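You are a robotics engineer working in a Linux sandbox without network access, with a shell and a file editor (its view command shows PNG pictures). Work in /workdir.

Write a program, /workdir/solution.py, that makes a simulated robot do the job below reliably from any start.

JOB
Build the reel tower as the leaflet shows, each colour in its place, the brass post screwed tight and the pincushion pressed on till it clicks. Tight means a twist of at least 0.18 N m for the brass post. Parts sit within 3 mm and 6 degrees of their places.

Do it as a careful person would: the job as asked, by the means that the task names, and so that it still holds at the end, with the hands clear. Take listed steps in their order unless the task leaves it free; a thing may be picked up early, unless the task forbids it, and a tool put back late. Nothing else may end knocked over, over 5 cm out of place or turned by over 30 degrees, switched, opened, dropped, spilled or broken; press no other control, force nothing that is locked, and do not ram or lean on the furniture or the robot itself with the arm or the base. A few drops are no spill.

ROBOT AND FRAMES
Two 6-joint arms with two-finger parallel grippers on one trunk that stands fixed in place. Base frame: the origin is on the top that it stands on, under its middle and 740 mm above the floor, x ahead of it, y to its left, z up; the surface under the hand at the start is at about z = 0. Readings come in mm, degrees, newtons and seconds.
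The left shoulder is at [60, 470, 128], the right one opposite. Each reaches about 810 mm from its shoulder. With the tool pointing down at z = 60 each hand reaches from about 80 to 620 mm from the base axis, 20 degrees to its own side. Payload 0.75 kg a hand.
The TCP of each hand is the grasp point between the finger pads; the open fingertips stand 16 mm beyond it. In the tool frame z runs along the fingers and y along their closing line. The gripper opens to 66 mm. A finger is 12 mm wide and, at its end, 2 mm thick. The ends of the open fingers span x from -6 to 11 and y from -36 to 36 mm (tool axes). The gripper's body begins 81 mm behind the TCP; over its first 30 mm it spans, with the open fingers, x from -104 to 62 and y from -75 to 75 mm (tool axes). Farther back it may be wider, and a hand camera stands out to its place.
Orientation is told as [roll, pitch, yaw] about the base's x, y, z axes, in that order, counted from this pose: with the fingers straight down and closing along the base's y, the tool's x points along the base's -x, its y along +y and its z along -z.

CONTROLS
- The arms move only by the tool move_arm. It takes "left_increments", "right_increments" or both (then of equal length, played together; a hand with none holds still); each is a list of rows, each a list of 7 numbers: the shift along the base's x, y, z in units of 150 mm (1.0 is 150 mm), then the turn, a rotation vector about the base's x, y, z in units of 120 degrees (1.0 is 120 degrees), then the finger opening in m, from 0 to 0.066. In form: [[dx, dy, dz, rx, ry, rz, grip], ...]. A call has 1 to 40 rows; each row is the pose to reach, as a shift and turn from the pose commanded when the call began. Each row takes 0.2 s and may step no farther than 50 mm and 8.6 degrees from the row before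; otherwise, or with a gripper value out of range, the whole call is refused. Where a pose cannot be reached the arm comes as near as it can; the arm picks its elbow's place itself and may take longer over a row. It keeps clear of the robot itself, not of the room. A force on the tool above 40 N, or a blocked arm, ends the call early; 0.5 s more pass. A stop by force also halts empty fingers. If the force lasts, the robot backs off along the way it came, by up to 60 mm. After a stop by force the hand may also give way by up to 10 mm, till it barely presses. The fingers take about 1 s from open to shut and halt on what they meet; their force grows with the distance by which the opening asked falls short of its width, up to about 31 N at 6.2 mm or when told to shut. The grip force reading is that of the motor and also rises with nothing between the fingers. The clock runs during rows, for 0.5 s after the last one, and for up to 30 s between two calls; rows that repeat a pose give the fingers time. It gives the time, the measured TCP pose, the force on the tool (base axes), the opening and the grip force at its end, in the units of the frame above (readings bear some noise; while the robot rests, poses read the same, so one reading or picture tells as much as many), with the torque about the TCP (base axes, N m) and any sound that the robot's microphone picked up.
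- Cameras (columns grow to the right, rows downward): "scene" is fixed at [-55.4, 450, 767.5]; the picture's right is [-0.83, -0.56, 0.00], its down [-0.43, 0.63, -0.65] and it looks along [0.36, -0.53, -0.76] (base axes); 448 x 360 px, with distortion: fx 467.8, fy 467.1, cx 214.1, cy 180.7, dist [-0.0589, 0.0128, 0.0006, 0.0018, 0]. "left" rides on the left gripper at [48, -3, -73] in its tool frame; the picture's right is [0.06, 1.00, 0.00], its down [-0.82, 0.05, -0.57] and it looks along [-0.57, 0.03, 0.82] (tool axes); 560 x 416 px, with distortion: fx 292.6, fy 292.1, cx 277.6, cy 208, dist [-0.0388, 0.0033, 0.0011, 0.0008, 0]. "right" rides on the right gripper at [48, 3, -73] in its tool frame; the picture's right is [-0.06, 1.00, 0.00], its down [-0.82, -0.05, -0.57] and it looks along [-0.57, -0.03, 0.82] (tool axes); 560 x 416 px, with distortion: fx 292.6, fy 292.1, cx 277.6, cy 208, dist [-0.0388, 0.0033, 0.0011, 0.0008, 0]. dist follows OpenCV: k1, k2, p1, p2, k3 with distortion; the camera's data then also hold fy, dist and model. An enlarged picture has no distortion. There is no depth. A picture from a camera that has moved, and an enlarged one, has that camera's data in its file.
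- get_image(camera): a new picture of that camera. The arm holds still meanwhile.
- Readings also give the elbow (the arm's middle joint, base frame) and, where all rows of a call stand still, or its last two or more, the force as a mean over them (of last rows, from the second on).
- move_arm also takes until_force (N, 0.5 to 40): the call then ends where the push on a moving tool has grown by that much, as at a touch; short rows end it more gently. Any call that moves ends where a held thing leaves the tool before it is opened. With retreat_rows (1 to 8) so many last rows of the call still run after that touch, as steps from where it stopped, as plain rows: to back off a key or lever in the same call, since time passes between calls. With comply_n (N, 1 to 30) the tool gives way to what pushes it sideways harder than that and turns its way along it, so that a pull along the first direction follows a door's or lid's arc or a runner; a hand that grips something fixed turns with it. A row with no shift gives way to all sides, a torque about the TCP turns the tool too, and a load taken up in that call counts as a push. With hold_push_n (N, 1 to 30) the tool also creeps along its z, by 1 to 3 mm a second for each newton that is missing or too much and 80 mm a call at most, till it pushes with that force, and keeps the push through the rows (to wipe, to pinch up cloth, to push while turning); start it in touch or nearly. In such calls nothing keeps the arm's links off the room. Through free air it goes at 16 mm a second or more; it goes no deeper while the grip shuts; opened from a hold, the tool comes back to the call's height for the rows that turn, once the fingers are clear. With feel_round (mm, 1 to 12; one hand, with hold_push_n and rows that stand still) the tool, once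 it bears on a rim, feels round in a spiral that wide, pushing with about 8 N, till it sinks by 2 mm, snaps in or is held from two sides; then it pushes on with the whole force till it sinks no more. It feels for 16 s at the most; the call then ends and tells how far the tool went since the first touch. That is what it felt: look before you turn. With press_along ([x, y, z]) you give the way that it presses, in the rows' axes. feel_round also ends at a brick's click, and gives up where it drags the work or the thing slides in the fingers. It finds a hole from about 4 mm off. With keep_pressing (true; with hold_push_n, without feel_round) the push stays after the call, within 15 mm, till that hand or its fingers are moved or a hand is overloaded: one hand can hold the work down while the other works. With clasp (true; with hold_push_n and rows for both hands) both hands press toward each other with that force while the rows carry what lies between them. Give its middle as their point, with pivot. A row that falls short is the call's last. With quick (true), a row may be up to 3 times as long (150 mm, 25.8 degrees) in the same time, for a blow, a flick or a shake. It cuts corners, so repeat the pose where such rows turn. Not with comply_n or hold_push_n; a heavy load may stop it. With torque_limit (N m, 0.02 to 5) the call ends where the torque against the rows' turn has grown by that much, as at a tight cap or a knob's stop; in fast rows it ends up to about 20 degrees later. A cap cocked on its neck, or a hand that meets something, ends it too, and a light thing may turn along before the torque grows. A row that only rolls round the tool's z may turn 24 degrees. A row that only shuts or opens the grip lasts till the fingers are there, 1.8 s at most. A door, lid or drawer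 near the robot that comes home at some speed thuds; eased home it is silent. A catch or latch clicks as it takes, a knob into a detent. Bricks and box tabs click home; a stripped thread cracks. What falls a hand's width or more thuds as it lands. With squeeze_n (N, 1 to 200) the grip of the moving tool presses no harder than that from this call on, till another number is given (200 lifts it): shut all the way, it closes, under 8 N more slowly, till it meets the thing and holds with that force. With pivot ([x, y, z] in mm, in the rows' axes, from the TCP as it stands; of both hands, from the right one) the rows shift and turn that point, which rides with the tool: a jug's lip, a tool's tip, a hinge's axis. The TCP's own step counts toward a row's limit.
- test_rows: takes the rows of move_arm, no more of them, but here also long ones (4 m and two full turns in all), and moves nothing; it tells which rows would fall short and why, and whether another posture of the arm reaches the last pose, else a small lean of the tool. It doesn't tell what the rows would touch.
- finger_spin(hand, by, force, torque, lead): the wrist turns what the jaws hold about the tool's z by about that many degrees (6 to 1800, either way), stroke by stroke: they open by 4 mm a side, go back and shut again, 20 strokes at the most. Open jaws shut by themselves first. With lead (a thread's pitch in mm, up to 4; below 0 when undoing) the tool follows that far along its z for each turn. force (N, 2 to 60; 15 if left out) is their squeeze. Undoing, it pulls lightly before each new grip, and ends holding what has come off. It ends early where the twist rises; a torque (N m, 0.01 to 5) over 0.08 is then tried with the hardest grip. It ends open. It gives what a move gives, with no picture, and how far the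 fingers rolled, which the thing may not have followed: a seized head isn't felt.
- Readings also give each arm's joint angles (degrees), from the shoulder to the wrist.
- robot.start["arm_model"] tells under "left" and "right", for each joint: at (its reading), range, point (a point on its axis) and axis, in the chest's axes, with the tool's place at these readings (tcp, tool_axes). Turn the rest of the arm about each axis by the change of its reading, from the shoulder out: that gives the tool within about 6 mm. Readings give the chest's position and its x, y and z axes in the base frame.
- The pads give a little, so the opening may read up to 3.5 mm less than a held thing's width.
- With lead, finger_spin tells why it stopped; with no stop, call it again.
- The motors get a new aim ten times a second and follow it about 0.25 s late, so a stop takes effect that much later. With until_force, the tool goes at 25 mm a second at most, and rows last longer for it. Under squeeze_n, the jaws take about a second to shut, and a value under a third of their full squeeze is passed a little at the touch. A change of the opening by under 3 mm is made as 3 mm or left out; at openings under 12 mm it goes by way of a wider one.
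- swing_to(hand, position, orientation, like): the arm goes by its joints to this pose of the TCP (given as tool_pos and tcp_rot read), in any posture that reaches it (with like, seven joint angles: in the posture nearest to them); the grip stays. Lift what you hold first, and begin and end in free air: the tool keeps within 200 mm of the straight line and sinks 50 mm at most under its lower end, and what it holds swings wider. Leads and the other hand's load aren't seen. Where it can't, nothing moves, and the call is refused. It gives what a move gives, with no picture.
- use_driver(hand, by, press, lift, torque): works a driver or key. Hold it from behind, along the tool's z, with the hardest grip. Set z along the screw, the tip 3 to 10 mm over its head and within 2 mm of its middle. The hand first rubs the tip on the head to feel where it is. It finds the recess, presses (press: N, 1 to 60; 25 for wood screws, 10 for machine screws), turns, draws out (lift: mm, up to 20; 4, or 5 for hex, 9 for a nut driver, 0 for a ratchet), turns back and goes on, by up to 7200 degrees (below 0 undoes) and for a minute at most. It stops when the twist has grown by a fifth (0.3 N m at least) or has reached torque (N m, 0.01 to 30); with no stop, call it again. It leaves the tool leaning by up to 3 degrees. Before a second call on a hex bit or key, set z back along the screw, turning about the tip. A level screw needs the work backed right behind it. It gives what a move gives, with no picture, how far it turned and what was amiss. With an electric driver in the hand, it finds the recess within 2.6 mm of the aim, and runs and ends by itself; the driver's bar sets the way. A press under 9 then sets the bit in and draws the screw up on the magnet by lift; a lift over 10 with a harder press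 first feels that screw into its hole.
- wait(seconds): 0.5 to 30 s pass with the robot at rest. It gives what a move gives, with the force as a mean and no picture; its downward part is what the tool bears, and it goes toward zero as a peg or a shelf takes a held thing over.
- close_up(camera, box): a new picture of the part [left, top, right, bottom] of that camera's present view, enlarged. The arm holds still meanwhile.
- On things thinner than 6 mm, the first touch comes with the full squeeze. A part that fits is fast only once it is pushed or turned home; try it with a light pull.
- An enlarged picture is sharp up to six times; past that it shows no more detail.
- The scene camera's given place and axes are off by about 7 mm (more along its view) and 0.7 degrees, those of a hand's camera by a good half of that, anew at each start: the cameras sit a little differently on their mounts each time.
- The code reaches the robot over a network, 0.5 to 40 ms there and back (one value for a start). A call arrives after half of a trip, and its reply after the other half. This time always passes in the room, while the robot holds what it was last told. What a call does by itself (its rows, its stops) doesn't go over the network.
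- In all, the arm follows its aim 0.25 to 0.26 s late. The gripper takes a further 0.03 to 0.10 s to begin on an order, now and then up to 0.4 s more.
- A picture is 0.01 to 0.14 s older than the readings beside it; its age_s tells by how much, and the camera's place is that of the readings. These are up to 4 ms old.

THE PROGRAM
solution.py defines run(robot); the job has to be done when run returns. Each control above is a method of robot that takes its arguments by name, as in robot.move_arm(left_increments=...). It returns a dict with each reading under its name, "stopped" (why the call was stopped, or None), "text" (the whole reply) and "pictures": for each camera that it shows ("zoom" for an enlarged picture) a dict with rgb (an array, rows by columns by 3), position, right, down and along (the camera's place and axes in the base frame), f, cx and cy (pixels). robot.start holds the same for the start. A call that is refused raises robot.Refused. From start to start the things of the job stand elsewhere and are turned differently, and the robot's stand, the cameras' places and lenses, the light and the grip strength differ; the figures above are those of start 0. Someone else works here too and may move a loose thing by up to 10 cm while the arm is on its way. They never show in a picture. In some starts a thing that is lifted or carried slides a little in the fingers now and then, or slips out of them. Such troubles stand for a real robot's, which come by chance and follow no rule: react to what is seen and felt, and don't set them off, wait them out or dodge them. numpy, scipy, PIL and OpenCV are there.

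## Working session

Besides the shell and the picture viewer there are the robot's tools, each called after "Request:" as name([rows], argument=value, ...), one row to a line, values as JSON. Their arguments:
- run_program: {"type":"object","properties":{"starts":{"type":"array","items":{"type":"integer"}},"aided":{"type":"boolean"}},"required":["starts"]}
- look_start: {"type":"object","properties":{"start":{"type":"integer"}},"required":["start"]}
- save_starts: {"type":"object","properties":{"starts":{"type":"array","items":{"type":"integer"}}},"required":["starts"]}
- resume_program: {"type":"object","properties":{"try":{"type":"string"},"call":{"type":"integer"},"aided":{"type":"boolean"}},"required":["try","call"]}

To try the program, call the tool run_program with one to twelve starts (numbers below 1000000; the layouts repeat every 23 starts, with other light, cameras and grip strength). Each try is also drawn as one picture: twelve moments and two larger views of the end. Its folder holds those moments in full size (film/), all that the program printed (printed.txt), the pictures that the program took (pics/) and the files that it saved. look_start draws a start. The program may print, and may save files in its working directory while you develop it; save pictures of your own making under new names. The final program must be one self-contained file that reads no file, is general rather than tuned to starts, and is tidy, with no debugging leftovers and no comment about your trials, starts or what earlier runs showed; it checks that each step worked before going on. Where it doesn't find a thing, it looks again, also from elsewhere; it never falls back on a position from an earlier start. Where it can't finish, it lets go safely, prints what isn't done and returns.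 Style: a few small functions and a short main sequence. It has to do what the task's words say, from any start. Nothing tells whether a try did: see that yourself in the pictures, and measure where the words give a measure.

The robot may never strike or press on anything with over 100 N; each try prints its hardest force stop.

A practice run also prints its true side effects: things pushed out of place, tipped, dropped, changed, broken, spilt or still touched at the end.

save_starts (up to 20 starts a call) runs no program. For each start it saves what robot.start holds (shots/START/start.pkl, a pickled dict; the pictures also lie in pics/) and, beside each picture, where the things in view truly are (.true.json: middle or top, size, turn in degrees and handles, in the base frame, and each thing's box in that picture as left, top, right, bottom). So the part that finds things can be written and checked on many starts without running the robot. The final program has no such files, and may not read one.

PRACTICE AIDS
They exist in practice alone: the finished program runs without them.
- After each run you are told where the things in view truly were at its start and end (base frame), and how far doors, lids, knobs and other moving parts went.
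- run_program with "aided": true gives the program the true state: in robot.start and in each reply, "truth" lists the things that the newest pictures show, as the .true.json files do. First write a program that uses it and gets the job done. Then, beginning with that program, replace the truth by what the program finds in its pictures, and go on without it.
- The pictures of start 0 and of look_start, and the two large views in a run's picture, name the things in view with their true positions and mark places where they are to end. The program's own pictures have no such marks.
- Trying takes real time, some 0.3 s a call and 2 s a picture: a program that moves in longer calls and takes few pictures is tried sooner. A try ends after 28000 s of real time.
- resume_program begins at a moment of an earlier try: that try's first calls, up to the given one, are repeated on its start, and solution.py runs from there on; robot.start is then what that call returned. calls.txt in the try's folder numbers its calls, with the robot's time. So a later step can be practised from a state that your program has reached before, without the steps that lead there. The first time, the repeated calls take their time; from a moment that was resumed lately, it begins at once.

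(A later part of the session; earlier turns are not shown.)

```bash
cd /workdir && cat src/d_arm.py
```

```text
# ------------------------------------------------------------------ arms

UPPER_ARM, FOREARM, HAND = np.array([60., 0, 300]), 300., 200.
JOINT_LOW = np.array([-100, -40, 14, -168, 12, -168])  # an upper arm that leans back farther can meet the wall
JOINT_HIGH = np.array([120, 66, 170, 168, 122, 168])
PARKED = np.array([0., -20, 80, 0, 110, 0])
WIDE_OPEN = 66.


class Arm:
    """One arm: its kinematics, the errors of its readings and camera, and its moves."""

    def __init__(self, robot, side):
        self.robot, self.side, self.sign = robot, side, 1 if side == "right" else -1
        start = robot.start
        self.shoulder = np.add(start["arm_model"][side]["point"][1], start["chest position"])
        self.errors = np.zeros(15)  # joint offsets, camera mount shift and turn, shoulder shift
        self.drift = np.eye(4)      # what is left of them at the present posture
        self.sightings = []
        # How each joint gives, in degrees: sag for each N m of load, friction, friction for each N m
        self.give = np.array([[0, .14, .1, .55, .4, 0], [.15, .1, .42, .22, .28, .2], [0, .1, 0, 0, 0, 0]]).T
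        self.doubt = np.eye(3) * (.4 * self.give[:, None] + .01) ** 2
        self.lens, self.grey = start["pictures"][side], None
        self.opening = WIDE_OPEN
        self.take_readings(start, np.array(start[side + "_joint angles"])[[0, 1, 3, 4, 5, 6]])
        camera = inverse(self.read_pose) @ self.given_camera(start["pictures"][side])
        self.given_mount = pose([47.7, 2.9 * self.sign, -72.6], camera[:3, :3])
        self.offsets = [self.read_pose[:3, :3] @ (camera - self.given_mount)[:3, 3]]
        self.aim = None
        self.held, self.in_hand, self.span = None, None, 0
        self.heard = ""

    # Kinematics

    def chain(self, joints):
        """The tool's pose, and each joint's axis and place, for true joint angles."""
        rotation, place, axes_, places = np.eye(3), self.shoulder, [], []
        links = [(self.sign * Z, 0 * X), (Y, UPPER_ARM), (Y, FOREARM * X),
                 (self.sign * X, 0 * X), (Y, 0 * X), (self.sign * X, HAND * X)]
        for (axis, link), angle in zip(links, joints - np.array([0, 0, 90, 0, 0, 0])):
            axes_.append(rotation @ axis)
            places.append(place)
            rotation = rotation @ cv2.Rodrigues(axis * np.radians(angle))[0]
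            place = place + rotation @ link
        return pose(place, rotation[:, ::-1] * [-1, 1, 1]), np.array(axes_), np.array(places)

    def unchain(self, tool):
        """Joint angles that give this pose, elbow up, or None."""
        wrist = tool[:3, 3] - HAND * tool[:3, 2] - self.shoulder
        span, upper = length(wrist), length(UPPER_ARM)
        if not 60 < span < upper + FOREARM - .1:
            return None
        at_shoulder = np.degrees(np.arccos((span ** 2 + upper ** 2 - FOREARM ** 2) / (2 * span * upper)))
        at_elbow = np.degrees(np.arccos((upper ** 2 + FOREARM ** 2 - span ** 2) / (2 * upper * FOREARM)))
        crank = angle_between(UPPER_ARM, Z)
        lift, bend = angle_between(wrist, Z) - at_shoulder - crank, 180 + crank - at_elbow
        forearm = turn(bearing(wrist) * Z) @ turn((lift + bend - 90) * Y)
        rest = forearm.T @ (tool[:3, 2::-1] * [1, 1, -1])
        twist, roll = np.degrees(np.arctan2([rest[1, 0], rest[0, 1]], [-rest[2, 0], rest[0, 2]]))
        return np.array([self.sign * bearing(wrist), lift, bend,
                         self.sign * twist, angle_between(rest[:, 0], X), self.sign * roll])

    def tool_at(self, joints, errors=None):
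        """The true pose of the tool at these readings of the joints."""
        errors = self.errors if errors is None else errors
        return self.drift @ shifted(self.chain(joints + errors[:6])[0], errors[12:])

    def joints_for(self, tool):
        """The readings at which the tool truly has this pose, or None where it is out of reach."""
        joints = self.unchain(shifted(inverse(self.drift) @ tool, -self.errors[12:]))
        if joints is not None:
            joints = joints - self.errors[:6]
            return joints if ((joints > JOINT_LOW) & (joints < JOINT_HIGH)).all() else None

    def mount(self, errors=None):
        return nudged(self.given_mount, (self.errors if errors is None else errors)[6:12])

    @property
    def tool(self):
        return self.tool_at(self.joints)

    @property
    def load(self):
        """The pose of what the fingers hold."""
        return self.tool @ self.in_hand

    @property
    def holding(self):
        return self.held is not None and abs(self.width - self.span + 1.5) < 6 and self.width > 2.5

    @property
    def rolled(self):
        return self.sign * self.joints[5]

    @property
    def parked(self):
        return abs(self.joints - PARKED).max() < 5

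    def causes(self, joints, direction, push=0):
        """What makes each joint give, when it moves in this direction and the tool pushes down so hard."""
        tool, axes_, places = self.chain(joints)
        weights = [(7.8, places[1:3].mean(0), 1), (6.9, places[2:4].mean(0), 2), (8.8, moved(tool, [-10, 0, -110]), 5),
                   ((self.held.kind.weight if self.held else 0) - push, moved(tool, 10 * Z), 5)]
        load = sum(np.einsum("ij,ij->i", np.cross(middle - places, -Z), axes_) * (np.arange(6) <= last) * weight
                   for weight, middle, last in weights) / 1000
        return np.c_[load, -direction, -direction * abs(load)]

    def aim_for(self, joints, direction=np.zeros(6), push=0):
        return self.chain(joints - (self.causes(joints, direction, push) * self.give).sum(1))[0]

    def learn_give(self, joints, direction):
        """Learns from how far a free move has ended off these joint readings."""
        for k, causes in enumerate(self.causes(joints, direction)):
            if abs(direction[k]) > .99 and abs(self.joints[k] - joints[k]) < 1.5:
                gain = self.doubt[k] @ causes / (causes @ self.doubt[k] @ causes + .3 ** 2)
                self.give[k] += gain * (self.joints[k] - joints[k])
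                self.doubt[k] -= np.outer(gain, causes @ self.doubt[k])

    # Readings and pictures

    def take_readings(self, reply, near):
        """Keeps a reply, and works out the joint angles more finely than they are told."""
        self.reply = reply
        self.width = reply[self.side + "_grip_width"]
        angles = Rotation.from_euler("xyz", reply[self.side + "_tcp_rot"], degrees=True)
        self.take_pose(pose(reply[self.side + "_tool_pos"], angles.as_matrix() @ TOOL_DOWN), near)

    def take_pose(self, read_pose, near):
        self.read_pose, joints = read_pose, self.unchain(read_pose)
        self.joints = joints if joints is not None and abs(joints - near).max() < 2 else near

    def call(self, control, **arguments):
        try:
            reply = getattr(self.robot, control)(**arguments)
        except self.robot.Refused as refusal:
            self.aim = None
            raise Trouble(f"the {self.side} arm refused: {refusal}") from refusal
        self.heard += str(reply.get("heard") or "")
        self.take_readings(reply, np.array(reply[self.side + "_joint angles"])[[0, 1, 3, 4, 5, 6]])
        return reply

    @staticmethod
    def given_camera(picture):
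        rotation = Rotation.from_matrix(np.column_stack([picture[k] for k in ("right", "down", "along")]))
        return pose(picture["position"], rotation.as_matrix())

    def box_around(self, points):
        """The part of the picture that holds these points, or None if that is most of it."""
        view = View(self.lens, self.tool @ self.mount())
        pixels = view.project(points).clip(0, view.size - 1)
        half = view.size / 2 * np.clip(((np.ptp(pixels, axis=0) + 16) / view.size).max(), 1 / 6, 1)
        middle = ((pixels.min(0) + pixels.max(0)) / 2).clip(half, view.size - half)
        return np.r_[middle - half, middle + half].round().astype(int).tolist() if half[0] < .45 * view.size[0] else None

    def look(self, points=None):
        """A picture of the hand's camera: the whole view, or an enlarged part that holds these points."""
        box = None if points is None else self.box_around(points)
        reply = self.robot.close_up(camera=self.side, box=box) if box else self.robot.get_image(camera=self.side)
        return self.view_of(reply["pictures"]["zoom" if box else self.side])

    def view_of(self, picture):
        """A picture tells the tool's pose more finely than a reply does, but for a steady offset."""
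        told = self.given_camera(picture) @ inverse(self.given_mount)
        self.offsets.append(told[:3, 3] - self.reply[self.side + "_tool_pos"])
        self.take_pose(shifted(told, -np.median(self.offsets, 0)), self.joints)
        return View(picture, self.tool @ self.mount(), [(fingers(self.width, 1.5), self.tool)], self.grey)

    def misfits(self, errors, foot):
        """How badly these errors of the arm and this pose of the foot explain its sightings."""
        mount = self.mount(errors)
        gaps = [difference(foot, self.tool_at(joints, errors) @ mount @ seen) / [.4, .4, .4, .12, .12, .12]
                for joints, seen in self.sightings]
        return np.r_[np.ravel(gaps), errors / [1, .7, .7, 3, 3, 3, 4, 4, 6, .4, .4, .4, 3, 3, 1]]

    # Moves

    def restate_aim(self):
        """Gives the arm a known aim where it stands, as rows count from the last aim."""
        self.aim = self.aim_for(self.joints)
        angles = Rotation.from_matrix(self.aim[:3, :3] @ TOOL_DOWN).as_euler("xyz", degrees=True)
        self.call("swing_to", hand=self.side, position=self.aim[:3, 3].tolist(), orientation=angles.tolist(),
                  like=self.reply[self.side + "_joint angles"])

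    def send(self, changes, **options):
        """One call of rows, each a change from the present aim."""
        rows = [[*(change[:3] / 150), *(change[3:] / 120), self.opening / 1000] for change in changes]
        reply = self.call("move_arm", **{self.side + "_increments": rows}, **options)
        self.aim = None if reply["stopped"] or self.aim is None else nudged(self.aim, changes[-1])
        return reply

    def follow(self, path, push=None):
        """Goes through joint readings, aiming off for sag and friction; `push` (N) is for moves that touch."""
        if self.aim is None:
            self.restate_aim()
        aims, last = [self.aim], self.joints
        for joints in path:
            direction, last = np.tanh((joints - last) / .05), joints
            change = difference(aims[-1], self.aim_for(joints, direction, push or 0))
            count = int(max(length(change[:3]) / 45, length(change[3:]) / 8.2)) + 1
            aims += [nudged(aims[-1], change * k / count) for k in range(1, count + 1)]
        for first in range(1, len(aims), 20):
            reply = self.send([difference(self.aim, aim) for aim in aims[first:first + 20]])
            if reply["stopped"]:
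                raise Trouble(f"the {self.side} arm was stopped: {reply['stopped']}")
        if push is None:
            self.learn_give(last, direction)
        note("follow", self, last, direction, push)  # dev

    def joint_path(self, start, end):
        change = difference(self.chain(start)[0], self.chain(end)[0])
        count = int(np.ceil(max(length(change[:3]) / 34, length(change[3:]) / 6.5, abs(end - start).max() / 6.5) - .001))
        return [start + (end - start) * k / count for k in range(1, count + 1)]

    def line_path(self, start, end, step=15):
        """Joint readings along a straight line of the tool, or None where it leaves the reach."""
        change = difference(start, end)
        count = int(max(length(change[:3]) / step, length(change[3:]) / 5)) + 1
        path = [self.joints_for(nudged(start, change * k / count)) for k in range(1, count + 1)]
        if all(joints is not None for joints in path) and abs(np.diff(path, axis=0)).max(initial=0) < 40:
            return path

    def glide(self, tool, step=12, within=None, push=None):
        """Takes the tool straight to a pose, and corrects till it is within so many millimetres."""
        path = self.line_path(self.tool, tool, step)
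        if path is None:
            raise Trouble(f"the {self.side} hand cannot reach there")
        self.follow(path, push)
        for _ in range(4 if within else 0):
            if length(self.tool[:3, 3] - tool[:3, 3]) > within:
                self.follow(path[-1:], push)

    def levers(self, point):
        """How a point that rides with the tool moves for a degree of each joint."""
        _, axes_, places = self.chain(self.joints + self.errors[:6])
        return np.cross(np.radians(axes_), point - places)

    def line_up(self, mouth, gap, within):
        """Brings the load's lower end to where lowering the shoulder alone takes it to the mouth.

        Only the wrist is used, as joints at rest are held exactly by their friction.
        """
        for _ in range(10):
            tip = self.load[:3, 3]
            levers = self.levers(tip)
            down = levers[1] / -levers[1, 2]
            slant = levers[3:5] + levers[3:5, 2:] * down
            miss = (mouth - tip - (tip - mouth)[2] * down)[:2]
            note("line_up", miss, (tip - mouth)[2])  # dev
            if length(miss) < within:
                break
            change = np.zeros(6)
            change[3:5] = np.linalg.solve(slant[:, :2].T, miss).clip(-1.5, 1.5)
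            change[3:5] *= abs(change[3:5]) * length(slant, axis=1) > .5 * within
            height = (tip + change @ levers - mouth)[2]
            change[1] = (gap - height) / levers[1, 2] * (not .5 * gap < height < 2 * gap)
            self.follow([self.joints + change])

    def lower_shoulder(self, depth, push):
        """Lowers the tool by the shoulder alone."""
        change = np.eye(6)[1] * depth / -self.levers(self.tool[:3, 3])[1, 2]
        self.follow([self.joints + change * k / 3 for k in (1, 2, 3)], push)

    def roll(self, angle, step, sink=0, **options):
        """Turns the hand alone about its axis, clockwise from behind, while it aims so far down."""
        if self.aim is None:
            self.restate_aim()
        count = int(np.ceil(abs(angle) / step))
        return self.send([np.r_[-sink * min(k / 4, 1) * Z, self.aim[:3, 2] * angle * k / count] for k in range(1, count + 1)], **options)

    def relax(self):
        self.follow([self.joints], push=0)

    def grip(self, opening, squeeze=200):
        self.opening = float(np.clip(opening, 0, WIDE_OPEN))
        self.send([np.zeros(6)], squeeze_n=squeeze)
```

```bash
cd /workdir && cat src/e_bench.py
```

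```text
# ------------------------------------------------------------------ planning

# The plane in which the leaflet leans behind the mat
LEAFLET = np.array([(229 + .506 * height, across, height - 35) for height in range(0, 270, 12) for across in range(-300, 301, 12)])
# The trunk and the arms' bases
ROBOT = np.vstack([ring(radius, height, centre, 60) for centre, radius, low, high in
                   [((0, 0), 60, 0, 70), ((0, 0), 28, 70, 500)]
                   + [((60, side), *drum) for side in (-470, 470) for drum in ((104, 0, 20), (70, 20, 170))]
                   for height in range(low, high + 1, 10)])
WALLS = np.array([705., 715.])  # how far ahead and to either side the room is free
TALLEST = 125.
APPROACH = 50.
GAPE = 19.  # how much wider than a part the fingers open to take it


@dataclasses.dataclass(eq=False)
class Seat:
    """A place for a part: `offset` is its pose on the `base`, into or onto which it goes by `depth`."""
    part: Part
    base: Part
    offset: np.ndarray
    depth: float = 0
    lead: float = 0  # how much higher still the part has to come in
    snug: float = 0  # the last of the depth, which takes more than a light push
    tries: int = 0

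    @property
    def frame(self):
        return self.base.frame @ self.offset

    @property
    def symmetry(self):
        return self.part.kind.symmetry if self.depth else self.part.kind.step

    def turned_like(self, model):
        return turned_like(self.frame, model, self.symmetry)

    def has_part(self, within):
        """Whether the part stands on the seat's axis, and no more than so far above its place."""
        local = inverse(self.frame) @ self.part.frame
        return length(local[:2, 3]) < 4 and angle_between(local[:3, 2], Z) < 6 and -6 < local[2, 3] < within


@dataclasses.dataclass
class Plan:
    """How an arm takes a part, seen as at `start`, and puts it in a seat, turned as at `goal`."""
    cost: float = np.inf
    seat: Seat = None
    arm: Arm = None
    start: np.ndarray = None
    grip: np.ndarray = None
    goal: np.ndarray = None


def cheapest(plans):
    return min(plans, key=lambda plan: plan.cost, default=Plan())


class Bench:
    """Both arms and all that is known to stand on the table; plans moves that keep clear of it."""

    def __init__(self, robot):
        self.right, self.left = self.arms = [Arm(robot, side) for side in ("right", "left")]
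        self.foot, self.rack = Part("foot", FOOT, "wood", loose=False), Part("peg rack", RACK, "walnut", loose=False)
        self.parts = [self.foot, self.rack, Part("block", BLOCK, "walnut", loose=False)]
        self.surveyed = False

    def add(self, name, kind, colour):
        self.parts.append(Part(name, kind, colour))
        return self.parts[-1]

    def floor(self, points):
        """The height of the mat or the table under these points."""
        local = moved(inverse(self.foot.frame), points)[..., :2]
        return MAT_TOP * ((local > MAT[0]) & (local < MAT[1])).all(-1)

    def level(self, place):
        """The height of whatever a thing at this place would lie on."""
        tops = [(part, part.corners[:, 2].max()) for part in self.known() if part.kind.flat]
        return max([self.floor(place)] + [top for part, top in tops if part.distance(np.array([*place[:2], top - 2])) < -1])

    def known(self, *left_out):
        return [part for part in self.parts if part.frame is not None and part not in left_out]

    def shapes(self, *left_out):
        return [(part.kind.shape, part.frame) for part in self.known(*left_out)]

    def obstacles(self, *left_out):
        leaflet = moved(self.foot.frame, LEAFLET) if self.foot.frame is not None else np.full((1, 3), 9999.)
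        return np.vstack([leaflet, ROBOT] + [moved(part.frame, part.kind.shape.skin) for part in self.known(*left_out)])

    def clearance(self, arm, joints, points, opening, loaded=False):
        """How near the hand, its load and the forearm come to these points; how near the hand comes to the floor."""
        tool, hand = arm.tool_at(joints), hand_shape(round(opening))
        elbow, wrist = arm.chain(joints)[2][2:4]
        high = points[points[:, 2] > min(elbow[2], wrist[2]) - 80] - elbow
        forearm = length(high - (high @ (wrist - elbow) / FOREARM ** 2).clip(0, 1)[:, None] * (wrist - elbow), axis=1) - 42
        gaps, lows = [forearm.min(initial=40)], []
        for shape, frame in [(hand, tool)] + ([(arm.held.kind.shape, tool @ arm.in_hand)] if loaded else []):
            corners = moved(frame, shape.corners)
            near = points[((points > corners.min(0) - 30) & (points < corners.max(0) + 30)).all(1)]
            gaps += [shape.distance(moved(inverse(frame), near)).min(initial=40), (WALLS - abs(corners[:, :2])).min()]
            lows.append((corners[:, 2] - (self.floor(corners) if self.surveyed else TALLEST)).min())
        return min(gaps), min(lows)

    @staticmethod
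    def awkwardness(joints):
        """A cost for postures near the joints' limits, a straight wrist or a stretched elbow."""
        room = np.minimum(joints - JOINT_LOW, JOINT_HIGH - joints)
        return abs(joints[3]) / 30 + abs(joints[5]) / 120 + (np.clip(1 - room / [10, 10, 25, 25, 20, 25], 0, 1) ** 2).sum() * 12

    def pose_cost(self, arm, tools, points, opening):
        """A cost for going through these poses of the tool; infinite where one is out of reach or bumps."""
        path = [arm.joints_for(tool) for tool in tools]
        if any(joints is None for joints in path) or abs(path[-1] - path[0]).max() > 50:
            return np.inf
        gap, low = np.min([self.clearance(arm, joints, points, opening) for joints in path], 0)
        if gap < 1.5 or low < -1:
            return np.inf
        return max(map(self.awkwardness, path)) + 40 * np.clip(1 - gap / 14, 0, 1) ** 2 + 2 * max(5 - low, 0)

    def take_cost(self, arm, tool, points, width):
        if abs(tool[2, 1]) > .55 or tool[2, 2] > -.4:
            return np.inf
        line = [shifted(tool, -back * tool[:3, 2]) for back in (0, APPROACH / 2, APPROACH)]
        return self.pose_cost(arm, line, points, min(width + GAPE, WIDE_OPEN)) + 25 * abs(tool[2, 1])

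    def put_cost(self, arm, tool, points, width):
        if tool[2, 2] > -.38:
            return np.inf
        return self.pose_cost(arm, [shifted(tool, height * Z) for height in (0, 25, 60)], points, width + 12)

    def plan(self, seat, grips=None):
        """The cheapest way for either arm to take a part and put it in this seat."""
        part, kind = seat.part, seat.part.kind
        points, best, angles = self.obstacles(part), Plan(), np.arange(0, 360, kind.step)
        turns = angles - angles[:, None]
        underneath = (part.distance(points) < 22) & (points[:, 2] < part.corners[:, 2].min() + 3)
        starts = [part.frame] + [part.frame @ kind.flip] * kind.reversible
        sunk = pose(np.clip((self.floor(part.corners) - part.corners[:, 2]).max(), 0, 5) * Z)  # by an error of sight
        for grip, arm, start in itertools.product(grips or [*kind.grips, *kind.lying_grips * part.lying], self.arms, starts):
            cost, width = angle_between(grip[:3, 2], -Z) / 8 + 4 * (grip[2, 0] > .1), kind.width(grip)
            if cost < best.cost:
                tools = [sunk @ spun(start, angle) @ grip for angle in angles]
                cost = cost + np.array([[self.take_cost(arm, tool, points[~underneath], width)] for tool in tools])
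            if cost.min() < best.cost:
                cost = cost + [self.put_cost(arm, spun(seat.frame, angle) @ grip, points, width) for angle in angles]
                cost[turns % seat.symmetry > 0] = np.inf
                take, put = np.unravel_index(cost.argmin(), cost.shape)
                plan = Plan(cost.min(), seat, arm, start, spun(np.eye(4), angles[take]) @ grip, spun(seat.frame, turns[take, put]))
                best = cheapest([best, plan])
        return best

    def plan_with_load(self, arm, seat, margin=25):
        """A plan for the load as it sits: turned as it is, unless another turn is easier by a margin."""
        goal, points = seat.turned_like(arm.load), self.obstacles(arm.held)
        return cheapest(Plan(self.put_cost(arm, spun(goal, angle) @ inverse(arm.in_hand), points, arm.width) + margin * (angle > 0),
                             seat, arm, goal=spun(goal, angle)) for angle in range(0, 360, seat.symmetry))

    def viewpoint(self, arm, point, distance, swing=0, tilt=-15, subject=None):
        """A cost, and a tool pose near this swing and tilt from which the free half of the picture shows a point."""
        from_point, options = pose(-moved(arm.mount(), distance * turn(17 * X) @ Z)), []
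        for azimuth, lean in itertools.product(range(-180, 180, 30), range(-30, 61, 15)):
            tool = tilted(point, bearing(point - arm.shoulder) + azimuth, lean) @ from_point
            joints = arm.joints_for(tool)
            if joints is not None:
                options.append((abs(azimuth - swing) / 30 + abs(lean - tilt) / 8 + self.awkwardness(joints) / 2, tool, joints))
        points = self.obstacles(arm.held)
        for cost, tool, joints in sorted(options, key=lambda option: option[0]):
            eye = moved(tool, arm.mount()[:3, 3])
            hidden = any(part.kind.shape.hides(moved(inverse(part.frame), eye), moved(inverse(part.frame), [point + 3 * Z]))[0]
                         for part in self.known(subject, arm.held))
            if not hidden and min(self.clearance(arm, joints, points, WIDE_OPEN)) > 22:
                return cost, tool
        return np.inf, None

    def face(self, point, distance, arms=None, **wishes):
        """Points a camera at a point; gives the arm that found that easiest, or None if none can."""
        options = [(*self.viewpoint(arm, point, distance, **wishes), arm) for arm in arms or self.arms]
        _, tool, arm = min(options, key=lambda option: option[0] + 2 * option[2].parked)
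        if tool is not None:
            arm.opening = WIDE_OPEN
            self.travel(arm, tool)
            return arm

    def park(self, *arms):
        for arm in arms:
            if not arm.parked:
                arm.drift = np.eye(4)
                self.lift_over(arm, arm.tool_at(PARKED))

    @staticmethod
    def joints_above(arm, tool, height):
        """Joint readings with the tool raised to a height, and drawn in or out as far as the reach asks."""
        outward = heading(bearing(tool[:3, 3] - arm.shoulder))
        for shift in sorted(range(-200, 100, 15), key=abs):
            joints = arm.joints_for(shifted(tool, max(height - tool[2, 3], 0) * Z + shift * outward))
            if joints is not None:
                return joints

    def travel(self, arm, tool):
        """Takes one hand to a pose in free air, with the other out of its way."""
        self.park(*(other for other in self.arms if other is not arm))
        if length(tool[:3, 3] - arm.tool[:3, 3]) > 100:
            arm.drift = np.eye(4)
        self.lift_over(arm, tool)

    def lift_over(self, arm, tool):
        """Takes the hand over everything in between to a pose."""
        start, end, points = arm.joints, arm.joints_for(tool), self.obstacles(arm.held)
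        if end is None:
            raise Trouble(f"the {arm.side} hand cannot reach there")

        def gap(joints):
            return self.clearance(arm, joints, points, max(arm.width, arm.opening), arm.held is not None)

        needed, lowest = np.minimum(np.minimum(gap(start), gap(end)) - 3, [18, 130])
        far = length(tool[:2, 3] - arm.tool[:2, 3]) > 110
        routes = []
        for height in range(0, 420, 30):
            up, over = (self.joints_above(arm, ends, height) for ends in (arm.tool, tool))
            if up is None or over is None or 0 < height < min(arm.tool[2, 3], tool[2, 3]):
                continue
            legs = [arm.joint_path(*leg) for leg in ((start, up), (up, over), (over, end))]
            legs[1] = legs[1] or [over]
            gaps = [np.reshape([gap(joints) for joints in leg], (-1, 2)) for leg in legs]
            slack = min(np.vstack(gaps)[:, 0].min() - needed, np.vstack(gaps)[:, 1].min() - lowest,
                        gaps[1][len(gaps[1]) // 4:len(gaps[1]) * 3 // 4 + 1, 1].min() - 70 * far)
            routes.append((slack, sum(legs, [])))
            if slack >= 0:
                break
        if not routes:
            raise Trouble(f"the {arm.side} hand finds no way there")
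        arm.follow(max(routes, key=lambda route: route[0])[1])
```

```bash
cd /workdir && cat src/f_looking.py
```

```text
# ------------------------------------------------------------------ looking

TABLE = np.array([[10, -580], [520, 340]])
SURE, PLAUSIBLE, GONE = .45, .26, .12  # merits


def foot_in(bench, view):
    """The pose at which a picture shows the foot, turned as its diamond tells, or None."""
    guesses = best_guesses(bench.foot, [Search(view, [])], lambda places: places[:, 0] > 0, lambda place: MAT_TOP, 5)
    for frame in [part.frame for part in bench.known()] + [frame for _, frame, _ in guesses]:
        frame, _ = fit(FOOT.shape, frame, [view], [8, 8, 10, 4, 4, 4], (25, 10, 4))
        pixels = view.project(moved(frame, -69 * heading(np.arange(5) * 72.)))
        redness = tint_of(view.colours(pixels), view.grey)[:, 0]
        frame, support = fit(FOOT.shape, spun(frame, 72 * redness.argmin()), [view], [3, 3, 5, 2, 2, 2], (5, 2.5, 1.2))
        note("foot", view, frame, support, redness)  # dev
        if support > .8 and view.shows(pixels).all() and redness.min() < np.median(redness) - .3:
            return frame


def add_sighting(bench, arm):
    """Looks at the foot, and fits its place and the errors of both arms to all sightings of it."""
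    view = arm.look(moved(bench.foot.frame, ring(100, 0)) if arm.sightings else None)
    view.grey = arm.grey = grey_of([view]) if arm.grey is None else arm.grey
    seen = foot_in(bench, view)
    if seen is None:
        return
    arm.sightings.append((arm.joints, inverse(view.frame) @ seen))
    rough = seen if bench.foot.frame is None else bench.foot.frame

    def foot_at(values):
        return pose([values[30], values[31], MAT_TOP + FOOT_HEIGHT], turn(values[32] * Z))

    def misfits(values):
        return np.r_[bench.right.misfits(values[:15], foot_at(values)), bench.left.misfits(values[15:30], foot_at(values))]

    start = np.r_[bench.right.errors, bench.left.errors, rough[:2, 3], bearing(rough[:3, 0])]
    values = least_squares(misfits, start, loss="soft_l1" if len(arm.sightings) > 3 else "linear", max_nfev=6).x
    bench.right.errors, bench.left.errors, bench.foot.frame = values[:15], values[15:30], foot_at(values)
    note("calibrated", arm.side, values[30:], arm.errors, abs(misfits(values)).max())  # dev


def calibrate(bench):
    """Finds the tower's foot and has both hands look at it from several sides."""
    for place in [(300, -60), (300, -240), (300, 120), (170, -100), (430, -100)]:
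        if bench.foot.frame is None and bench.face(np.array([*place, 40.]), 340, [bench.right]):
            add_sighting(bench, bench.right)
    wishes = [(300, 0, 15), (270, -60, 15), (250, -90, -15), (250, 0, -30), (250, 90, -15), (270, 60, 15), (330, 0, 30)]
    for arm in bench.arms:
        for distance, swing, tilt in wishes if bench.known() else []:
            if bench.face(bench.foot.frame[:3, 3], distance, [arm], swing=swing, tilt=tilt):
                add_sighting(bench, arm)
        if len(arm.sightings) < 2:
            raise Trouble(f"the {arm.side} hand cannot make out the tower's foot")


def table_region(bench, margin, centres=None):
    """A test for points: on the table in front of the leaflet and, with centres, within arm's length of one."""
    def region(points):
        inside = ((points[:, :2] >= TABLE[0] - margin) & (points[:, :2] <= TABLE[1] + margin)).all(1)
        inside &= moved(inverse(bench.foot.frame), points)[:, 0] < LEAFLET[0, 0] - 4
        return inside if centres is None else inside & (length(points[:, None, :2] - centres[:, :2], axis=2).min(1) < 110 + margin)
    return region


def sweep(bench, region, tilt):
    """Pictures that between them show all of a region of the table, and what may stand there."""
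    places, views = box_corners(range(-60, 600, 48), range(-660, 660, 48), [0]), []
    bases = np.array([[0, 0], *(arm.shoulder[:2] for arm in bench.arms)])
    places = places[region(places) & (length(places[:, None, :2] - bases, axis=2) > [80, 125, 125]).all(1)]
    while len(places):
        near = length(places[:, None] - places, axis=2) < 140
        hand = min(bench.arms, key=lambda arm: arm.parked).tool[:3, 3]
        target = places[np.argmax(near.sum(1) - length(places - hand, axis=1) / 25)]
        arm, done = bench.face(target + 50 * Z, 290, tilt=tilt), length(places - target, axis=1) < 30
        if arm:
            views.append(view := arm.look())
            around = (places[:, None] + np.r_[ring(25, 0, count=4), [55 * Z]]).reshape(-1, 3)
            shown = view.shows(view.project(around)) & ~view.hidden(around) & (unit(view.eye - around)[:, 2] > .7)
            done |= shown.reshape(len(places), -1).all(1)
        places = places[~done]
    return views


def visible_points(view, part, frame, others):
    """The points on a part's faces that a picture shows, and their share of those turned toward it."""
    points = facing_points(view, part.kind.shape, frame)
    shown = view.shows(view.project(points)) & ~view.hidden(points, others)
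    return points[shown], shown.mean()


def clearest(part, frame, views, others):
    """Weights and pictures of the few that show a part at this pose best."""
    middle = moved(frame, part.kind.middle)
    shares = [(visible_points(view, part, frame, others)[1], view) for view in views if view.shows(view.project(middle))]
    return sorted(((share ** 2 * view.scale(middle), view) for share, view in shares if share > .5), key=lambda pair: -pair[0])[:4]


def merit(bench, part, frame, views):
    """How well the lines and the colour in these pictures bear out a part near this pose, and the pose that fits them."""
    others, shape = bench.shapes(part), part.kind.shape
    ranked, pivot = clearest(part, frame, views, others), pose(moved(frame, part.kind.middle))
    if not ranked:
        return 0, frame
    frame, _ = fit(shape, frame, [view for _, view in ranked], freedom(frame, pivot, [4, 4, 4, 4, 4, 4]), (9, 4), others)
    supports, tints = [], []
    for _, view in ranked:
        near, support = fit(shape, frame, [view], freedom(frame, pivot, [2, 2, 1, 1, 1, 1]), (3, 1.2), others)
        supports.append(support)
        tints += list(tint_of(view.colours(view.project(np.r_[visible_points(view, part, near, others)[0], [pivot[:3, 3]]])), view.grey))
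    support = np.average([.5, *supports], weights=[.3] + [min(weight, 2) for weight, _ in ranked])
    colour = likeness(np.median(tints, 0), part.colour)
    note("guess", part, ranked[0][1], frame, len(ranked), support, colour, np.median(tints, 0))  # dev
    return support ** 2 * colour ** .3, frame


def clashes(bench, part, frame):
    """Whether a part at this pose would be inside another."""
    points = moved(frame, part.kind.shape.skin[::3])
    return any((other.distance(points) < -2).mean() > .08 for other in bench.known(part))


def candidates(bench, part, searches, region, count):
    """Merits and poses at which these pictures may show a part."""
    tried, kind = [], part.kind
    for _, guess, view in best_guesses(part, searches, region, bench.level, count):
        middle = moved(guess, kind.middle)
        guess, support = fit(kind.shape, guess, [view], freedom(guess, pose(middle), [4, 4, 3, 4, 4, 6]), (6, 2.5, 1), bench.shapes(part))
        sight, lowest = view.eye - middle, moved(guess, kind.shape.corners)[:, 2].min()
        for floor in {bench.level(point) for point in middle + ring(14, 0, count=4) if support > .5}:
            frame = shifted(guess, sight * (floor - lowest) / sight[2])
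            marks = moved(frame, [0 * Z, 2 * kind.middle, 20 * X * kind.flat])
            if all(abs(marks - other).max() > 4 for other in tried):
                tried.append(marks)
                yield *merit(bench, part, frame, [search.view for search in searches]), part


def variants(kind):
    """The turns of a part that a far look may have confused."""
    ends = [np.eye(4)] + [kind.flip] * (not kind.reversible and not kind.flat)
    return [spun(end, roll) for end in ends for roll in range(0, 15 if kind.flat else kind.symmetry, 15)]


def inspect(bench, part):
    """Measures a part's pose from near by, or forgets it if it is not there; gives the pictures taken."""
    arm = bench.face(part.middle, 270, tilt=10, subject=part)
    if arm is None:
        return []
    views = [arm.look(), arm.look(part.middle + ring(part.kind.radius + 22, 0))]
    worth, frame = max((merit(bench, part, part.frame @ variant, views[1:]) for variant in variants(part.kind)),
                       key=lambda result: result[0])
    note("inspect", part, views, frame, worth)  # dev
    if worth > PLAUSIBLE:
        part.frame = frame
    else:
        part.forget()
    return views


def find(bench, parts, views, region):
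    """Gives a pose to those of the parts that the pictures show; where two want one place, the likelier gets it."""
    for count in (9, 30):
        missing, doubted = [part for part in parts if part.frame is None], []
        searches = [Search(view, bench.known()) for view in views if missing]
        found = [one for part in missing for one in candidates(bench, part, searches, region, count)]
        for worth, frame, part in sorted(found, key=lambda one: -one[0]):
            if part.frame is None and worth > GONE and doubted.count(part) < 3 and not clashes(bench, part, frame):
                part.frame, last = frame, part.last
                note("found", part, worth)  # dev
                if worth < SURE:
                    doubted.append(part)
                    views = views + inspect(bench, part)[:1]
                    part.last = last


def search_for(bench, parts):
    """Looks for parts whose pose is not known: round where they were last, then everywhere, from two slants."""
    for nearby, margin, tilt in (True, 10, 0), (False, 0, 0), (False, 60, 20):
        missing = [part for part in parts if part.frame is None]
        centres = np.array([part.last for part in missing if part.last is not None]) if nearby else None
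        if missing and (centres is None or len(centres)):
            bench.surveyed = False
            find(bench, missing, sweep(bench, table_region(bench, margin, centres), tilt), table_region(bench, margin + 50, centres))
    bench.surveyed = True
    for part in parts:
        part.last = None


def survey(bench):
    """Finds everything on the table. The pegs are taken to stand in their rack till a closer look tells otherwise."""
    views, region = sweep(bench, table_region(bench, 0), -15), table_region(bench, 60)
    find(bench, [part for part in bench.parts if not part.loose], views, region)
    holes = [] if bench.rack.frame is None else sorted(moved(bench.rack.frame, RACK_HOLES), key=lambda hole: length(hole - bench.foot.middle))
    for peg, hole in zip([part for part in bench.parts if part.kind is PEG], holes):
        peg.frame = pose(hole)
    find(bench, bench.parts, views, region)
    search_for(bench, bench.parts)


def locate(bench, part):
    """Makes sure of where a part is, and that none of the loose ones around it has been moved."""
    for _ in range(3):
        search_for(bench, [other for other in bench.parts if other is part or other.last is not None])
        if part.frame is None:
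            break
        views = inspect(bench, part)[:1]
        for other in bench.known(part):
            if other.loose and other.kind is not PEG and any(weight > .55 for weight, _ in clearest(other, other.frame, views, bench.shapes(other))):
                if merit(bench, other, other.frame, views)[0] < GONE:
                    note("gone", other.name)  # dev
                    other.forget()
        if all(other.frame is not None or other.last is None for other in bench.parts):
            return
    if part.frame is None:
        raise Trouble(f"the {part.name} is not to be found")
```

```bash
cd /workdir && cat src/g_handling.py src/h_main.py
```

```text
# ------------------------------------------------------------------ handling

TIGHT = .23  # N m
SCREWING_GRIP = tilted(43 * Z) @ inverse(pose(4 * Z))  # on the post's axis
FITTING_GRIPS = {POST: [SCREWING_GRIP], COLUMN: COLUMN.grips[:3]}  # from the others, the column's turn is not seen


def tenon_contrast(view, frame):
    """How clearly a picture shows the long edges of the column's upper tenon at this pose."""
    across, along = np.meshgrid(np.linspace(4.75, 6.85, 8), np.linspace(-6.5, 6.5, 27))
    total = 0
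    for angle, height in itertools.product((60, 180, 300), (88.2, 101.3)):
        points = moved(frame, across[..., None] * heading(angle) + along[..., None] * heading(angle + 90) + height * Z)
        seen = ~view.hidden(points[:, 4], [(COLUMN.shape, frame)]) & view.shows(view.project(points[:, 4]))
        steps = np.diff(np.log(view.colours(view.project(points)).clip(0) + 20), axis=1)[seen].clip(-.04, .04)
        total += length(steps.sum(0), axis=-1).max()
    return total


def refit(bench, part, views, spread, reaches, pivot):
    """Corrects a part's pose from pictures, and returns the share of its lines that they bear out."""
    before = part.frame  # dev
    part.frame, support = fit(part.kind.shape, part.frame, views, freedom(part.frame, pivot, spread), reaches, bench.shapes(part))
    if part.kind is COLUMN and part.loose and not part.lying:
        contrasts = [tenon_contrast(views[-1], spun(part.frame, angle)) for angle in range(-60, 60)]
        part.frame = spun(part.frame, gaussian_filter1d(contrasts, 1.5, mode="wrap").argmax() - 60)
        note("   tenon", round(max(contrasts), 1), round(np.median(contrasts), 1))  # dev
    note("refit", part, views, bench.shapes(part), before, support)  # dev
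    return support


def anchor(bench, arm, views):
    """Takes the arm's remaining error at this posture from how the foot appears."""
    foot, known = bench.foot, bench.foot.frame
    if refit(bench, foot, views[:1], [2.5, 2.5, 2, .3, .3, .4], (7, 2.5, 1), pose(arm.tool[:3, 3])) > .45:
        correction = known @ inverse(foot.frame)
        arm.drift = correction @ arm.drift
        for view in views:
            view.move(correction)
    foot.frame = known


def look_at_load(bench, arm, views):
    """Measures how the load sits in the fingers, where it may have slid or swung."""
    part, pads, results = arm.held, arm.tool @ pose(9 * Z), []
    for swing, slide in itertools.product((0, -10, 10, -20, 20, -35, 35, -50, 50), (0, -8, 8)):
        part.frame = pads @ pose(rotation=turn(swing * Y)) @ inverse(pads) @ arm.load @ pose(slide * Z)
        support = refit(bench, part, views if results else views[1:], [2, .8, 2, 2.5, 4, 2], (8, 3, 1.2), pads)
        results.append((support - .08 * bool(results), part.frame))
        if support > (.85 if part.kind is PEG else .62):
            break
    support, part.frame = max(results, key=lambda result: result[0])
    if support < .4 or not arm.holding:
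        raise Trouble(f"the {part.name} is no longer seen in the fingers")
    arm.in_hand = inverse(arm.tool) @ part.frame


def grasp(bench, plan):
    """Looks at a part from close by and grips it."""
    arm, part = plan.arm, plan.seat.part
    part.frame, tool, arm.span = plan.start, plan.start @ plan.grip, part.kind.width(plan.grip)
    arm.opening = min(arm.span + GAPE, WIDE_OPEN)
    bench.travel(arm, shifted(tool, -APPROACH * tool[:3, 2]))
    view = arm.look(part.middle + 1.3 * (part.corners - part.middle))
    if refit(bench, part, [view], [4, 4, 2.5, 1.5, 1.5, 3], (10, 3, 1.2), pose(part.middle)) < .5:
        part.forget()
        raise Trouble(f"the {part.name} is not where it was")
    arm.glide(turned_like(part.frame, plan.start, part.kind.step) @ plan.grip, within=1.8)
    arm.held, arm.in_hand = part, inverse(arm.tool) @ part.frame
    arm.grip(0)
    note("say", arm, "gripped")  # dev
    if not arm.holding:
        raise Trouble(f"the fingers missed the {part.name}")


def sighting_pose(bench, arm, tool, mouth):
    """A pose near this one from which the load does not hide the mouth."""
    points, back = bench.obstacles(arm.held), inverse(arm.in_hand)
    for shift in [0 * X] + [size * way for size in (10, 20, 30, 40) for way in heading(np.arange(0, 360, 45))]:
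        near = shifted(tool, shift)
        eye, rim = arm.mount()[:3, 3], moved(inverse(near), mouth + ring(4, 0))
        hidden = arm.held.kind.shape.hides(moved(back, eye), moved(back, rim)) | fingers(arm.width).hides(eye, rim)
        joints = arm.joints_for(near)
        if hidden.mean() < .4 and joints is not None and bench.clearance(arm, joints, points, arm.width, True)[0] > 8:
            return near
    return tool


def sight_seat(bench, arm, seat, goal):
    """Brings the load over its seat and measures both; gives the goal as measured."""
    part, base = arm.held, seat.base
    for _ in range(3):
        mouth = shifted(goal, (seat.depth + seat.lead) * Z)
        bench.travel(arm, sighting_pose(bench, arm, shifted(mouth, 13 * Z) @ inverse(arm.in_hand), mouth[:3, 3]))
        part.frame = arm.load
        views = [arm.look(), arm.look(np.r_[part.corners, mouth[:3, 3] + np.r_[ring(12, 0), ring(12, -seat.lead)]])]
        if seat.depth and base is not bench.rack:
            anchor(bench, arm, views)
        look_at_load(bench, arm, views)
        if seat.depth:
            spread = {FOOT: [.6, .6, .4, 0, 0, 0], RACK: [3, 3, 2, 0, 0, 1]}.get(base.kind, [.6, .6, .4, .8, .8, 1.5])
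            refit(bench, base, views, spread, (5 * spread[0], 1.2), pose(base.frame[:3, 3]))
        wanted, plan = seat.turned_like(part.frame), bench.plan_with_load(arm, seat)
        if plan.cost == np.inf:
            break
        goal = plan.goal
        if abs(difference(wanted, goal)).max() < 1 and angle_between(part.frame[:3, 2], goal[:3, 2]) < 10:
            return goal
    raise Trouble(f"the {part.name} sits badly in the fingers")


def press(arm, goal, push):
    """Pushes the load down to its goal; gives the height that is left."""
    arm.glide(shifted(goal, -Z) @ inverse(arm.in_hand), 7, push=push)
    note("say", arm, f"home {push} left {arm.load[2, 3] - goal[2, 3]:.1f}")  # dev
    return arm.load[2, 3] - goal[2, 3]


def slides_home(arm, seat, goal):
    """Pushes the load lightly down its seat; tells whether it goes as far as it should."""
    lefts = (press(arm, shifted(goal, seat.snug * Z), push) for push in (0, 5, 10))
    return any(left < allowed for left, allowed in zip(lefts, (1.5, 2.5, 4)))


def sinks(arm, mouth):
    """Lowers the load on the mouth of its seat; tells whether it seems to go in."""
    for depth, push in (arm.load[2, 3] - mouth[2] + 6, 0), (2, 7):
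        arm.lower_shoulder(depth, push)
        note("say", arm, f"push {push} sunk {mouth[2] - arm.load[2, 3]:.1f} off {(arm.load[:3, 3] - mouth).round(1)}")  # dev
        if mouth[2] - arm.load[2, 3] > 4:
            return True
    return False


def enter(bench, arm, seat, goal):
    """Brings the load into or onto its seat; gives the goal as measured."""
    gap = 4.
    for _ in range(6):
        goal = sight_seat(bench, arm, seat, goal)
        mouth = moved(goal, seat.depth * Z)
        hover = pose(mouth + gap * Z, goal[:3, :3]) @ inverse(arm.in_hand)
        if seat.lead:
            arm.glide(shifted(hover, seat.lead * Z), within=1.8)
        arm.glide(hover, within=3)
        if not seat.depth:
            press(arm, goal, 2)
            return goal
        arm.line_up(mouth, gap, .7)
        if sinks(arm, mouth) and slides_home(arm, seat, goal):
            return goal
        note("look", arm, mouth + ring(25, 0), "miss")  # dev
        arm.glide(shifted(hover, (seat.lead + 4) * Z), push=0)
    raise Trouble(f"the {arm.held.name} does not go in")


def click_on(arm, goal):
    """Presses harder and harder till the click is heard."""
    for push in range(10, 36, 5):
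        press(arm, goal, push)
        if "snap" in arm.heard or "click" in arm.heard:
            return
    raise Trouble(f"the {arm.held.name} does not click")


def tighten(arm):
    """Turns on by small steps with the hardest grip; tells whether the twist has come up."""
    arm.grip(0)
    for _ in range(30):
        if arm.rolled > JOINT_HIGH[5] - 4:
            break
        twist = arm.roll(1.5, .75)[arm.side + "_wrist_torque"] @ -arm.tool[:3, 2]
        note("   twist", round(twist, 2), arm.joints.round(1), arm.width)  # dev
        if twist > TIGHT + .12:
            return True
    return twist > .2


def screw_tight(arm, goal):
    """Runs the post down stroke by stroke, with a grip that slips before it can do harm, and tightens it."""
    for _ in range(10):
        arm.roll(-145 - arm.rolled, 23)
        if arm.opening:
            arm.glide(pose(moved(goal, SCREWING_GRIP[:3, 3]), axes(-Z, arm.tool[:3, 1])), within=1.2, push=0)
        arm.grip(0, squeeze=12)
        note("say", arm, f"stroke at {difference(goal @ SCREWING_GRIP, arm.tool)[:3]}")  # dev
        if not arm.holding:
            break
        stopped = arm.roll(145 - arm.rolled, 8, sink=4, torque_limit=.07)["stopped"]
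        note("say", arm, f"rolled {arm.rolled:.0f} {arm.reply[arm.side + '_wrist_torque']} {difference(goal @ SCREWING_GRIP, arm.tool)[:3]}")  # dev
        arm.relax()
        if stopped and tighten(arm):
            note("look", arm, None, "tight")  # dev
            return
        arm.relax()
        arm.grip(arm.span + 12)
    raise Trouble(f"the {arm.held.name} does not get tight")


def let_go(arm):
    """Opens the fingers a little, without a push left in the arm, and draws the hand up and back."""
    if arm.held:
        arm.relax()
        arm.grip(max(arm.width, arm.span - 1) + 14)
        arm.held = None
    arm.glide(shifted(arm.tool, 25 * Z), push=0)


def release(bench, arm, part, goal):
    """Leaves the part at its goal and looks at how it stands."""
    part.frame = goal
    let_go(arm)
    back = shifted(arm.tool, -25 * arm.tool[:3, 2])
    if arm.line_path(arm.tool, back):
        arm.glide(back)
    if refit(bench, part, [arm.look(part.corners)], [1, 1, 3, 1.5, 1.5, 3], (6, 2, 1), pose(goal[:3, 3])) < .5:
        part.frame = goal
        raise Trouble(f"the {part.name} is not seen where it was put")


# ------------------------------------------------------------------ building

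FOOT_COLOURS, TIER_COLOURS = ("yellow", "orange", "red", "blue", "green"), ("pink", "purple", "white")
EASY, REGRIP = 30., 12.  # a plan's cost under which no better one is looked for, and that of one more grip
MOST_TRIES = 9


def pegs_and_reels(bench, base, holes, colours, depth):
    """The leaflet's two steps for the holes of the foot or the tier."""
    pegs, reels = [], []
    for hole, colour in sorted(zip(holes, colours), key=lambda pair: pair[0][1]):
        peg = bench.add(f"peg for the {colour} reel", PEG, "walnut")
        pegs.append(Seat(peg, base, pose(hole - depth * Z), depth))
        reels.append(Seat(bench.add(f"{colour} reel", REEL, colour), peg, pose(depth * Z), 62 - depth))
    return [pegs, reels]


def leaflet_steps(bench):
    """The seats of each step of the leaflet."""
    column, tier = bench.add("column", COLUMN, "wood"), bench.add("tier", TIER, "wood")
    post, cushion = bench.add("brass post", POST, "brass"), bench.add("pincushion", CUSHION, "velvet")
    return [*pegs_and_reels(bench, bench.foot, FOOT_HOLES, FOOT_COLOURS, 14),
            [Seat(column, bench.foot, pose(-13 * Z), 13)],
            [Seat(tier, column, pose(88 * Z), 13.5, 13.5)],
            [Seat(post, column, pose(102 * Z), 13, snug=5)],
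            *pegs_and_reels(bench, tier, TIER_HOLES + 14 * Z, TIER_COLOURS, 11),
            [Seat(cushion, post, pose(52 * Z), 8, snug=2.5)]]


def spare_seats(bench, part, lying=False):
    """Free places to put a part for a new grip, the roomiest first: the mat or, to stand a peg, the rack's holes."""
    points, seats = bench.obstacles(part), []
    if part.kind is PEG and not lying:
        seats = [Seat(part, bench.rack, pose(hole), 12.5) for hole in RACK_HOLES if bench.rack.frame is not None]
        return [seat for seat in seats if length(points - moved(seat.frame, 40 * Z), axis=1).min() > 15]
    spots = box_corners(*(np.arange(low + 40, high - 39, 30) for low, high in MAT.T), [-FOOT_HEIGHT])
    for place, skew in itertools.product(moved(bench.foot.frame, spots), (35, -35) if lying else [0]):
        outward = bearing(place - bench.right.shoulder)
        rotation = turn((outward + skew) * Z) @ turn(-90 * lying * Y)
        frame = pose(place - (rotation @ part.kind.middle) * [1, 1, 0] - (part.kind.shape.corners @ rotation[2]).min() * Z, rotation)
        taken = np.r_[moved(frame, part.kind.shape.corners[::9]), [place + 70 * rotation[:, 2]]]
        room = KDTree(taken[:, :2]).query(points[:, :2], distance_upper_bound=90)[0].clip(0, 90).min()
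        joints = bench.right.joints_for(tilted(place + 70 * Z, outward))
        if room > 15 and joints is not None:
            seats.append((bench.awkwardness(joints) - room / 7, Seat(part, bench.foot, inverse(bench.foot.frame) @ frame)))
    chosen = []
    for _, seat in sorted(seats, key=lambda pair: pair[0]):
        chosen += [seat] * all(length(seat.offset - other.offset) > 45 for other in chosen)
    return chosen[:8]


def upright_plan(bench, seat):
    """The way straight to the seat or, where that is awkward, to a place where the part stands for a new grip."""
    best = bench.plan(seat, FITTING_GRIPS.get(seat.part.kind))
    for spare in spare_seats(bench, seat.part):
        if best.cost > EASY:
            plan = bench.plan(spare)
            best = cheapest([best, dataclasses.replace(plan, cost=plan.cost + REGRIP)])
    return best


def choose_plan(bench, seat):
    """The next move for a part; one that lies where it cannot well be stood up is first laid somewhere else."""
    part, best = seat.part, upright_plan(bench, seat)
    for spare in spare_seats(bench, part, lying=True) if part.lying else []:
        if best.cost > 2 * EASY and (plan := bench.plan(spare)).cost < best.cost:
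            before, part.frame = part.frame, plan.goal
            plan.cost += upright_plan(bench, seat).cost
            best, part.frame = cheapest([best, plan]), before
    return best


def put_aside(bench, arm, seat, goal):
    release(bench, arm, seat.part, enter(bench, arm, seat, goal))


def fit_part(bench, seat):
    """Puts a part in its seat and checks it there, or only puts it aside where it needs another grip."""
    part = seat.part
    locate(bench, part)
    started, plan = seat.has_part(seat.depth - 3), choose_plan(bench, seat)
    note("plan", "started" if started else "", part, plan)  # dev
    if plan.cost == np.inf:
        raise Trouble(f"no hand can get at the {part.name}")
    arm = plan.arm
    grasp(bench, plan)
    arm.heard, goal = "", seat.turned_like(part.frame)
    if started:
        slides_home(arm, seat, goal)
    else:
        arm.glide(shifted(arm.tool, 28 * Z), push=0)
        if plan.seat is not seat:
            return put_aside(bench, arm, plan.seat, plan.goal)
        goal = enter(bench, arm, seat, plan.goal)
    if seat.snug:
        {POST: screw_tight, CUSHION: click_on}[part.kind](arm, goal)
    release(bench, arm, part, goal)
    if not seat.has_part(2.5):
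        raise Trouble(f"the {part.name} is not home")
    part.frame, part.loose = turned_like(part.frame, seat.frame, part.kind.symmetry), False


def lay_down(bench, arm):
    """Puts the load on a free place: upright if the hand can do that, else on its side, else as it is."""
    part = arm.held
    for lying in [False, True][:1 + bool(part.kind.lying_grips)]:
        plan = cheapest(bench.plan_with_load(arm, seat, 0) for seat in spare_seats(bench, part, lying))
        if plan.cost < 2 * EASY and arm.holding:
            with contextlib.suppress(Trouble):
                put_aside(bench, arm, plan.seat, plan.goal)
        if not arm.holding:
            return
    spot = spare_seats(bench, dataclasses.replace(part, kind=REEL))[0].frame[:3, 3]
    lowest = np.r_[moved(arm.load, part.kind.shape.corners), moved(arm.tool, hand_shape(round(arm.width)).corners)][:, 2].min()
    tool = shifted(arm.tool, spot - [*arm.load[:2, 3], lowest])
    bench.travel(arm, shifted(tool, 40 * Z))
    arm.glide(tool, push=0)


def recover(bench, seat):
    """Gets the hands empty after a mishap, and notes where to look for what they held."""
    for arm in bench.arms:
        part = arm.held
        if part is None:
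            continue
        with contextlib.suppress(Trouble):
            arm.grip(0)
            part.frame = arm.load
            if arm.holding and not (part is seat.part and seat.has_part(seat.depth - 3)):
                arm.glide(shifted(arm.tool, 25 * Z), push=0)
                lay_down(bench, arm)
        if arm.held:
            part.frame, holding = arm.load, arm.holding
            if part is seat.part and length(part.frame[:2, 3] - seat.frame[:2, 3]) < 8:
                part.frame = seat.turned_like(part.frame)
            elif not holding:
                part.forget()
            with contextlib.suppress(Trouble):
                let_go(arm)


def build(bench, steps):
    """Works through the leaflet's steps in their order, trying again after each mishap."""
    for seats in steps:
        while pending := [seat for seat in seats if seat.part.loose]:
            seat = min(pending, key=lambda seat: seat.tries)
            note("step", bench, steps, seat)  # dev
            if seat.tries >= MOST_TRIES:
                raise Trouble(f"the {seat.part.name} cannot be fitted")
            seat.tries += 1
            try:
                fit_part(bench, seat)
            except Trouble as trouble:
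                print(f"Trying again: {trouble}.")
                note("TROUBLE", trouble)  # dev
                recover(bench, seat)


def run(robot):
    bench = Bench(robot)
    steps = leaflet_steps(bench)
    try:
        calibrate(bench)
        survey(bench)
        build(bench, steps)
    except Trouble as trouble:
        print(f"Stopping: {trouble}.")
    for arm in bench.arms * 2:
        with contextlib.suppress(Trouble):
            bench.park(arm)
    undone = [seat.part.name for seats in steps for seat in seats if seat.part.loose]
    print("Not fitted: " + ", ".join(undone) + "." if undone else "The tower is built.")
```

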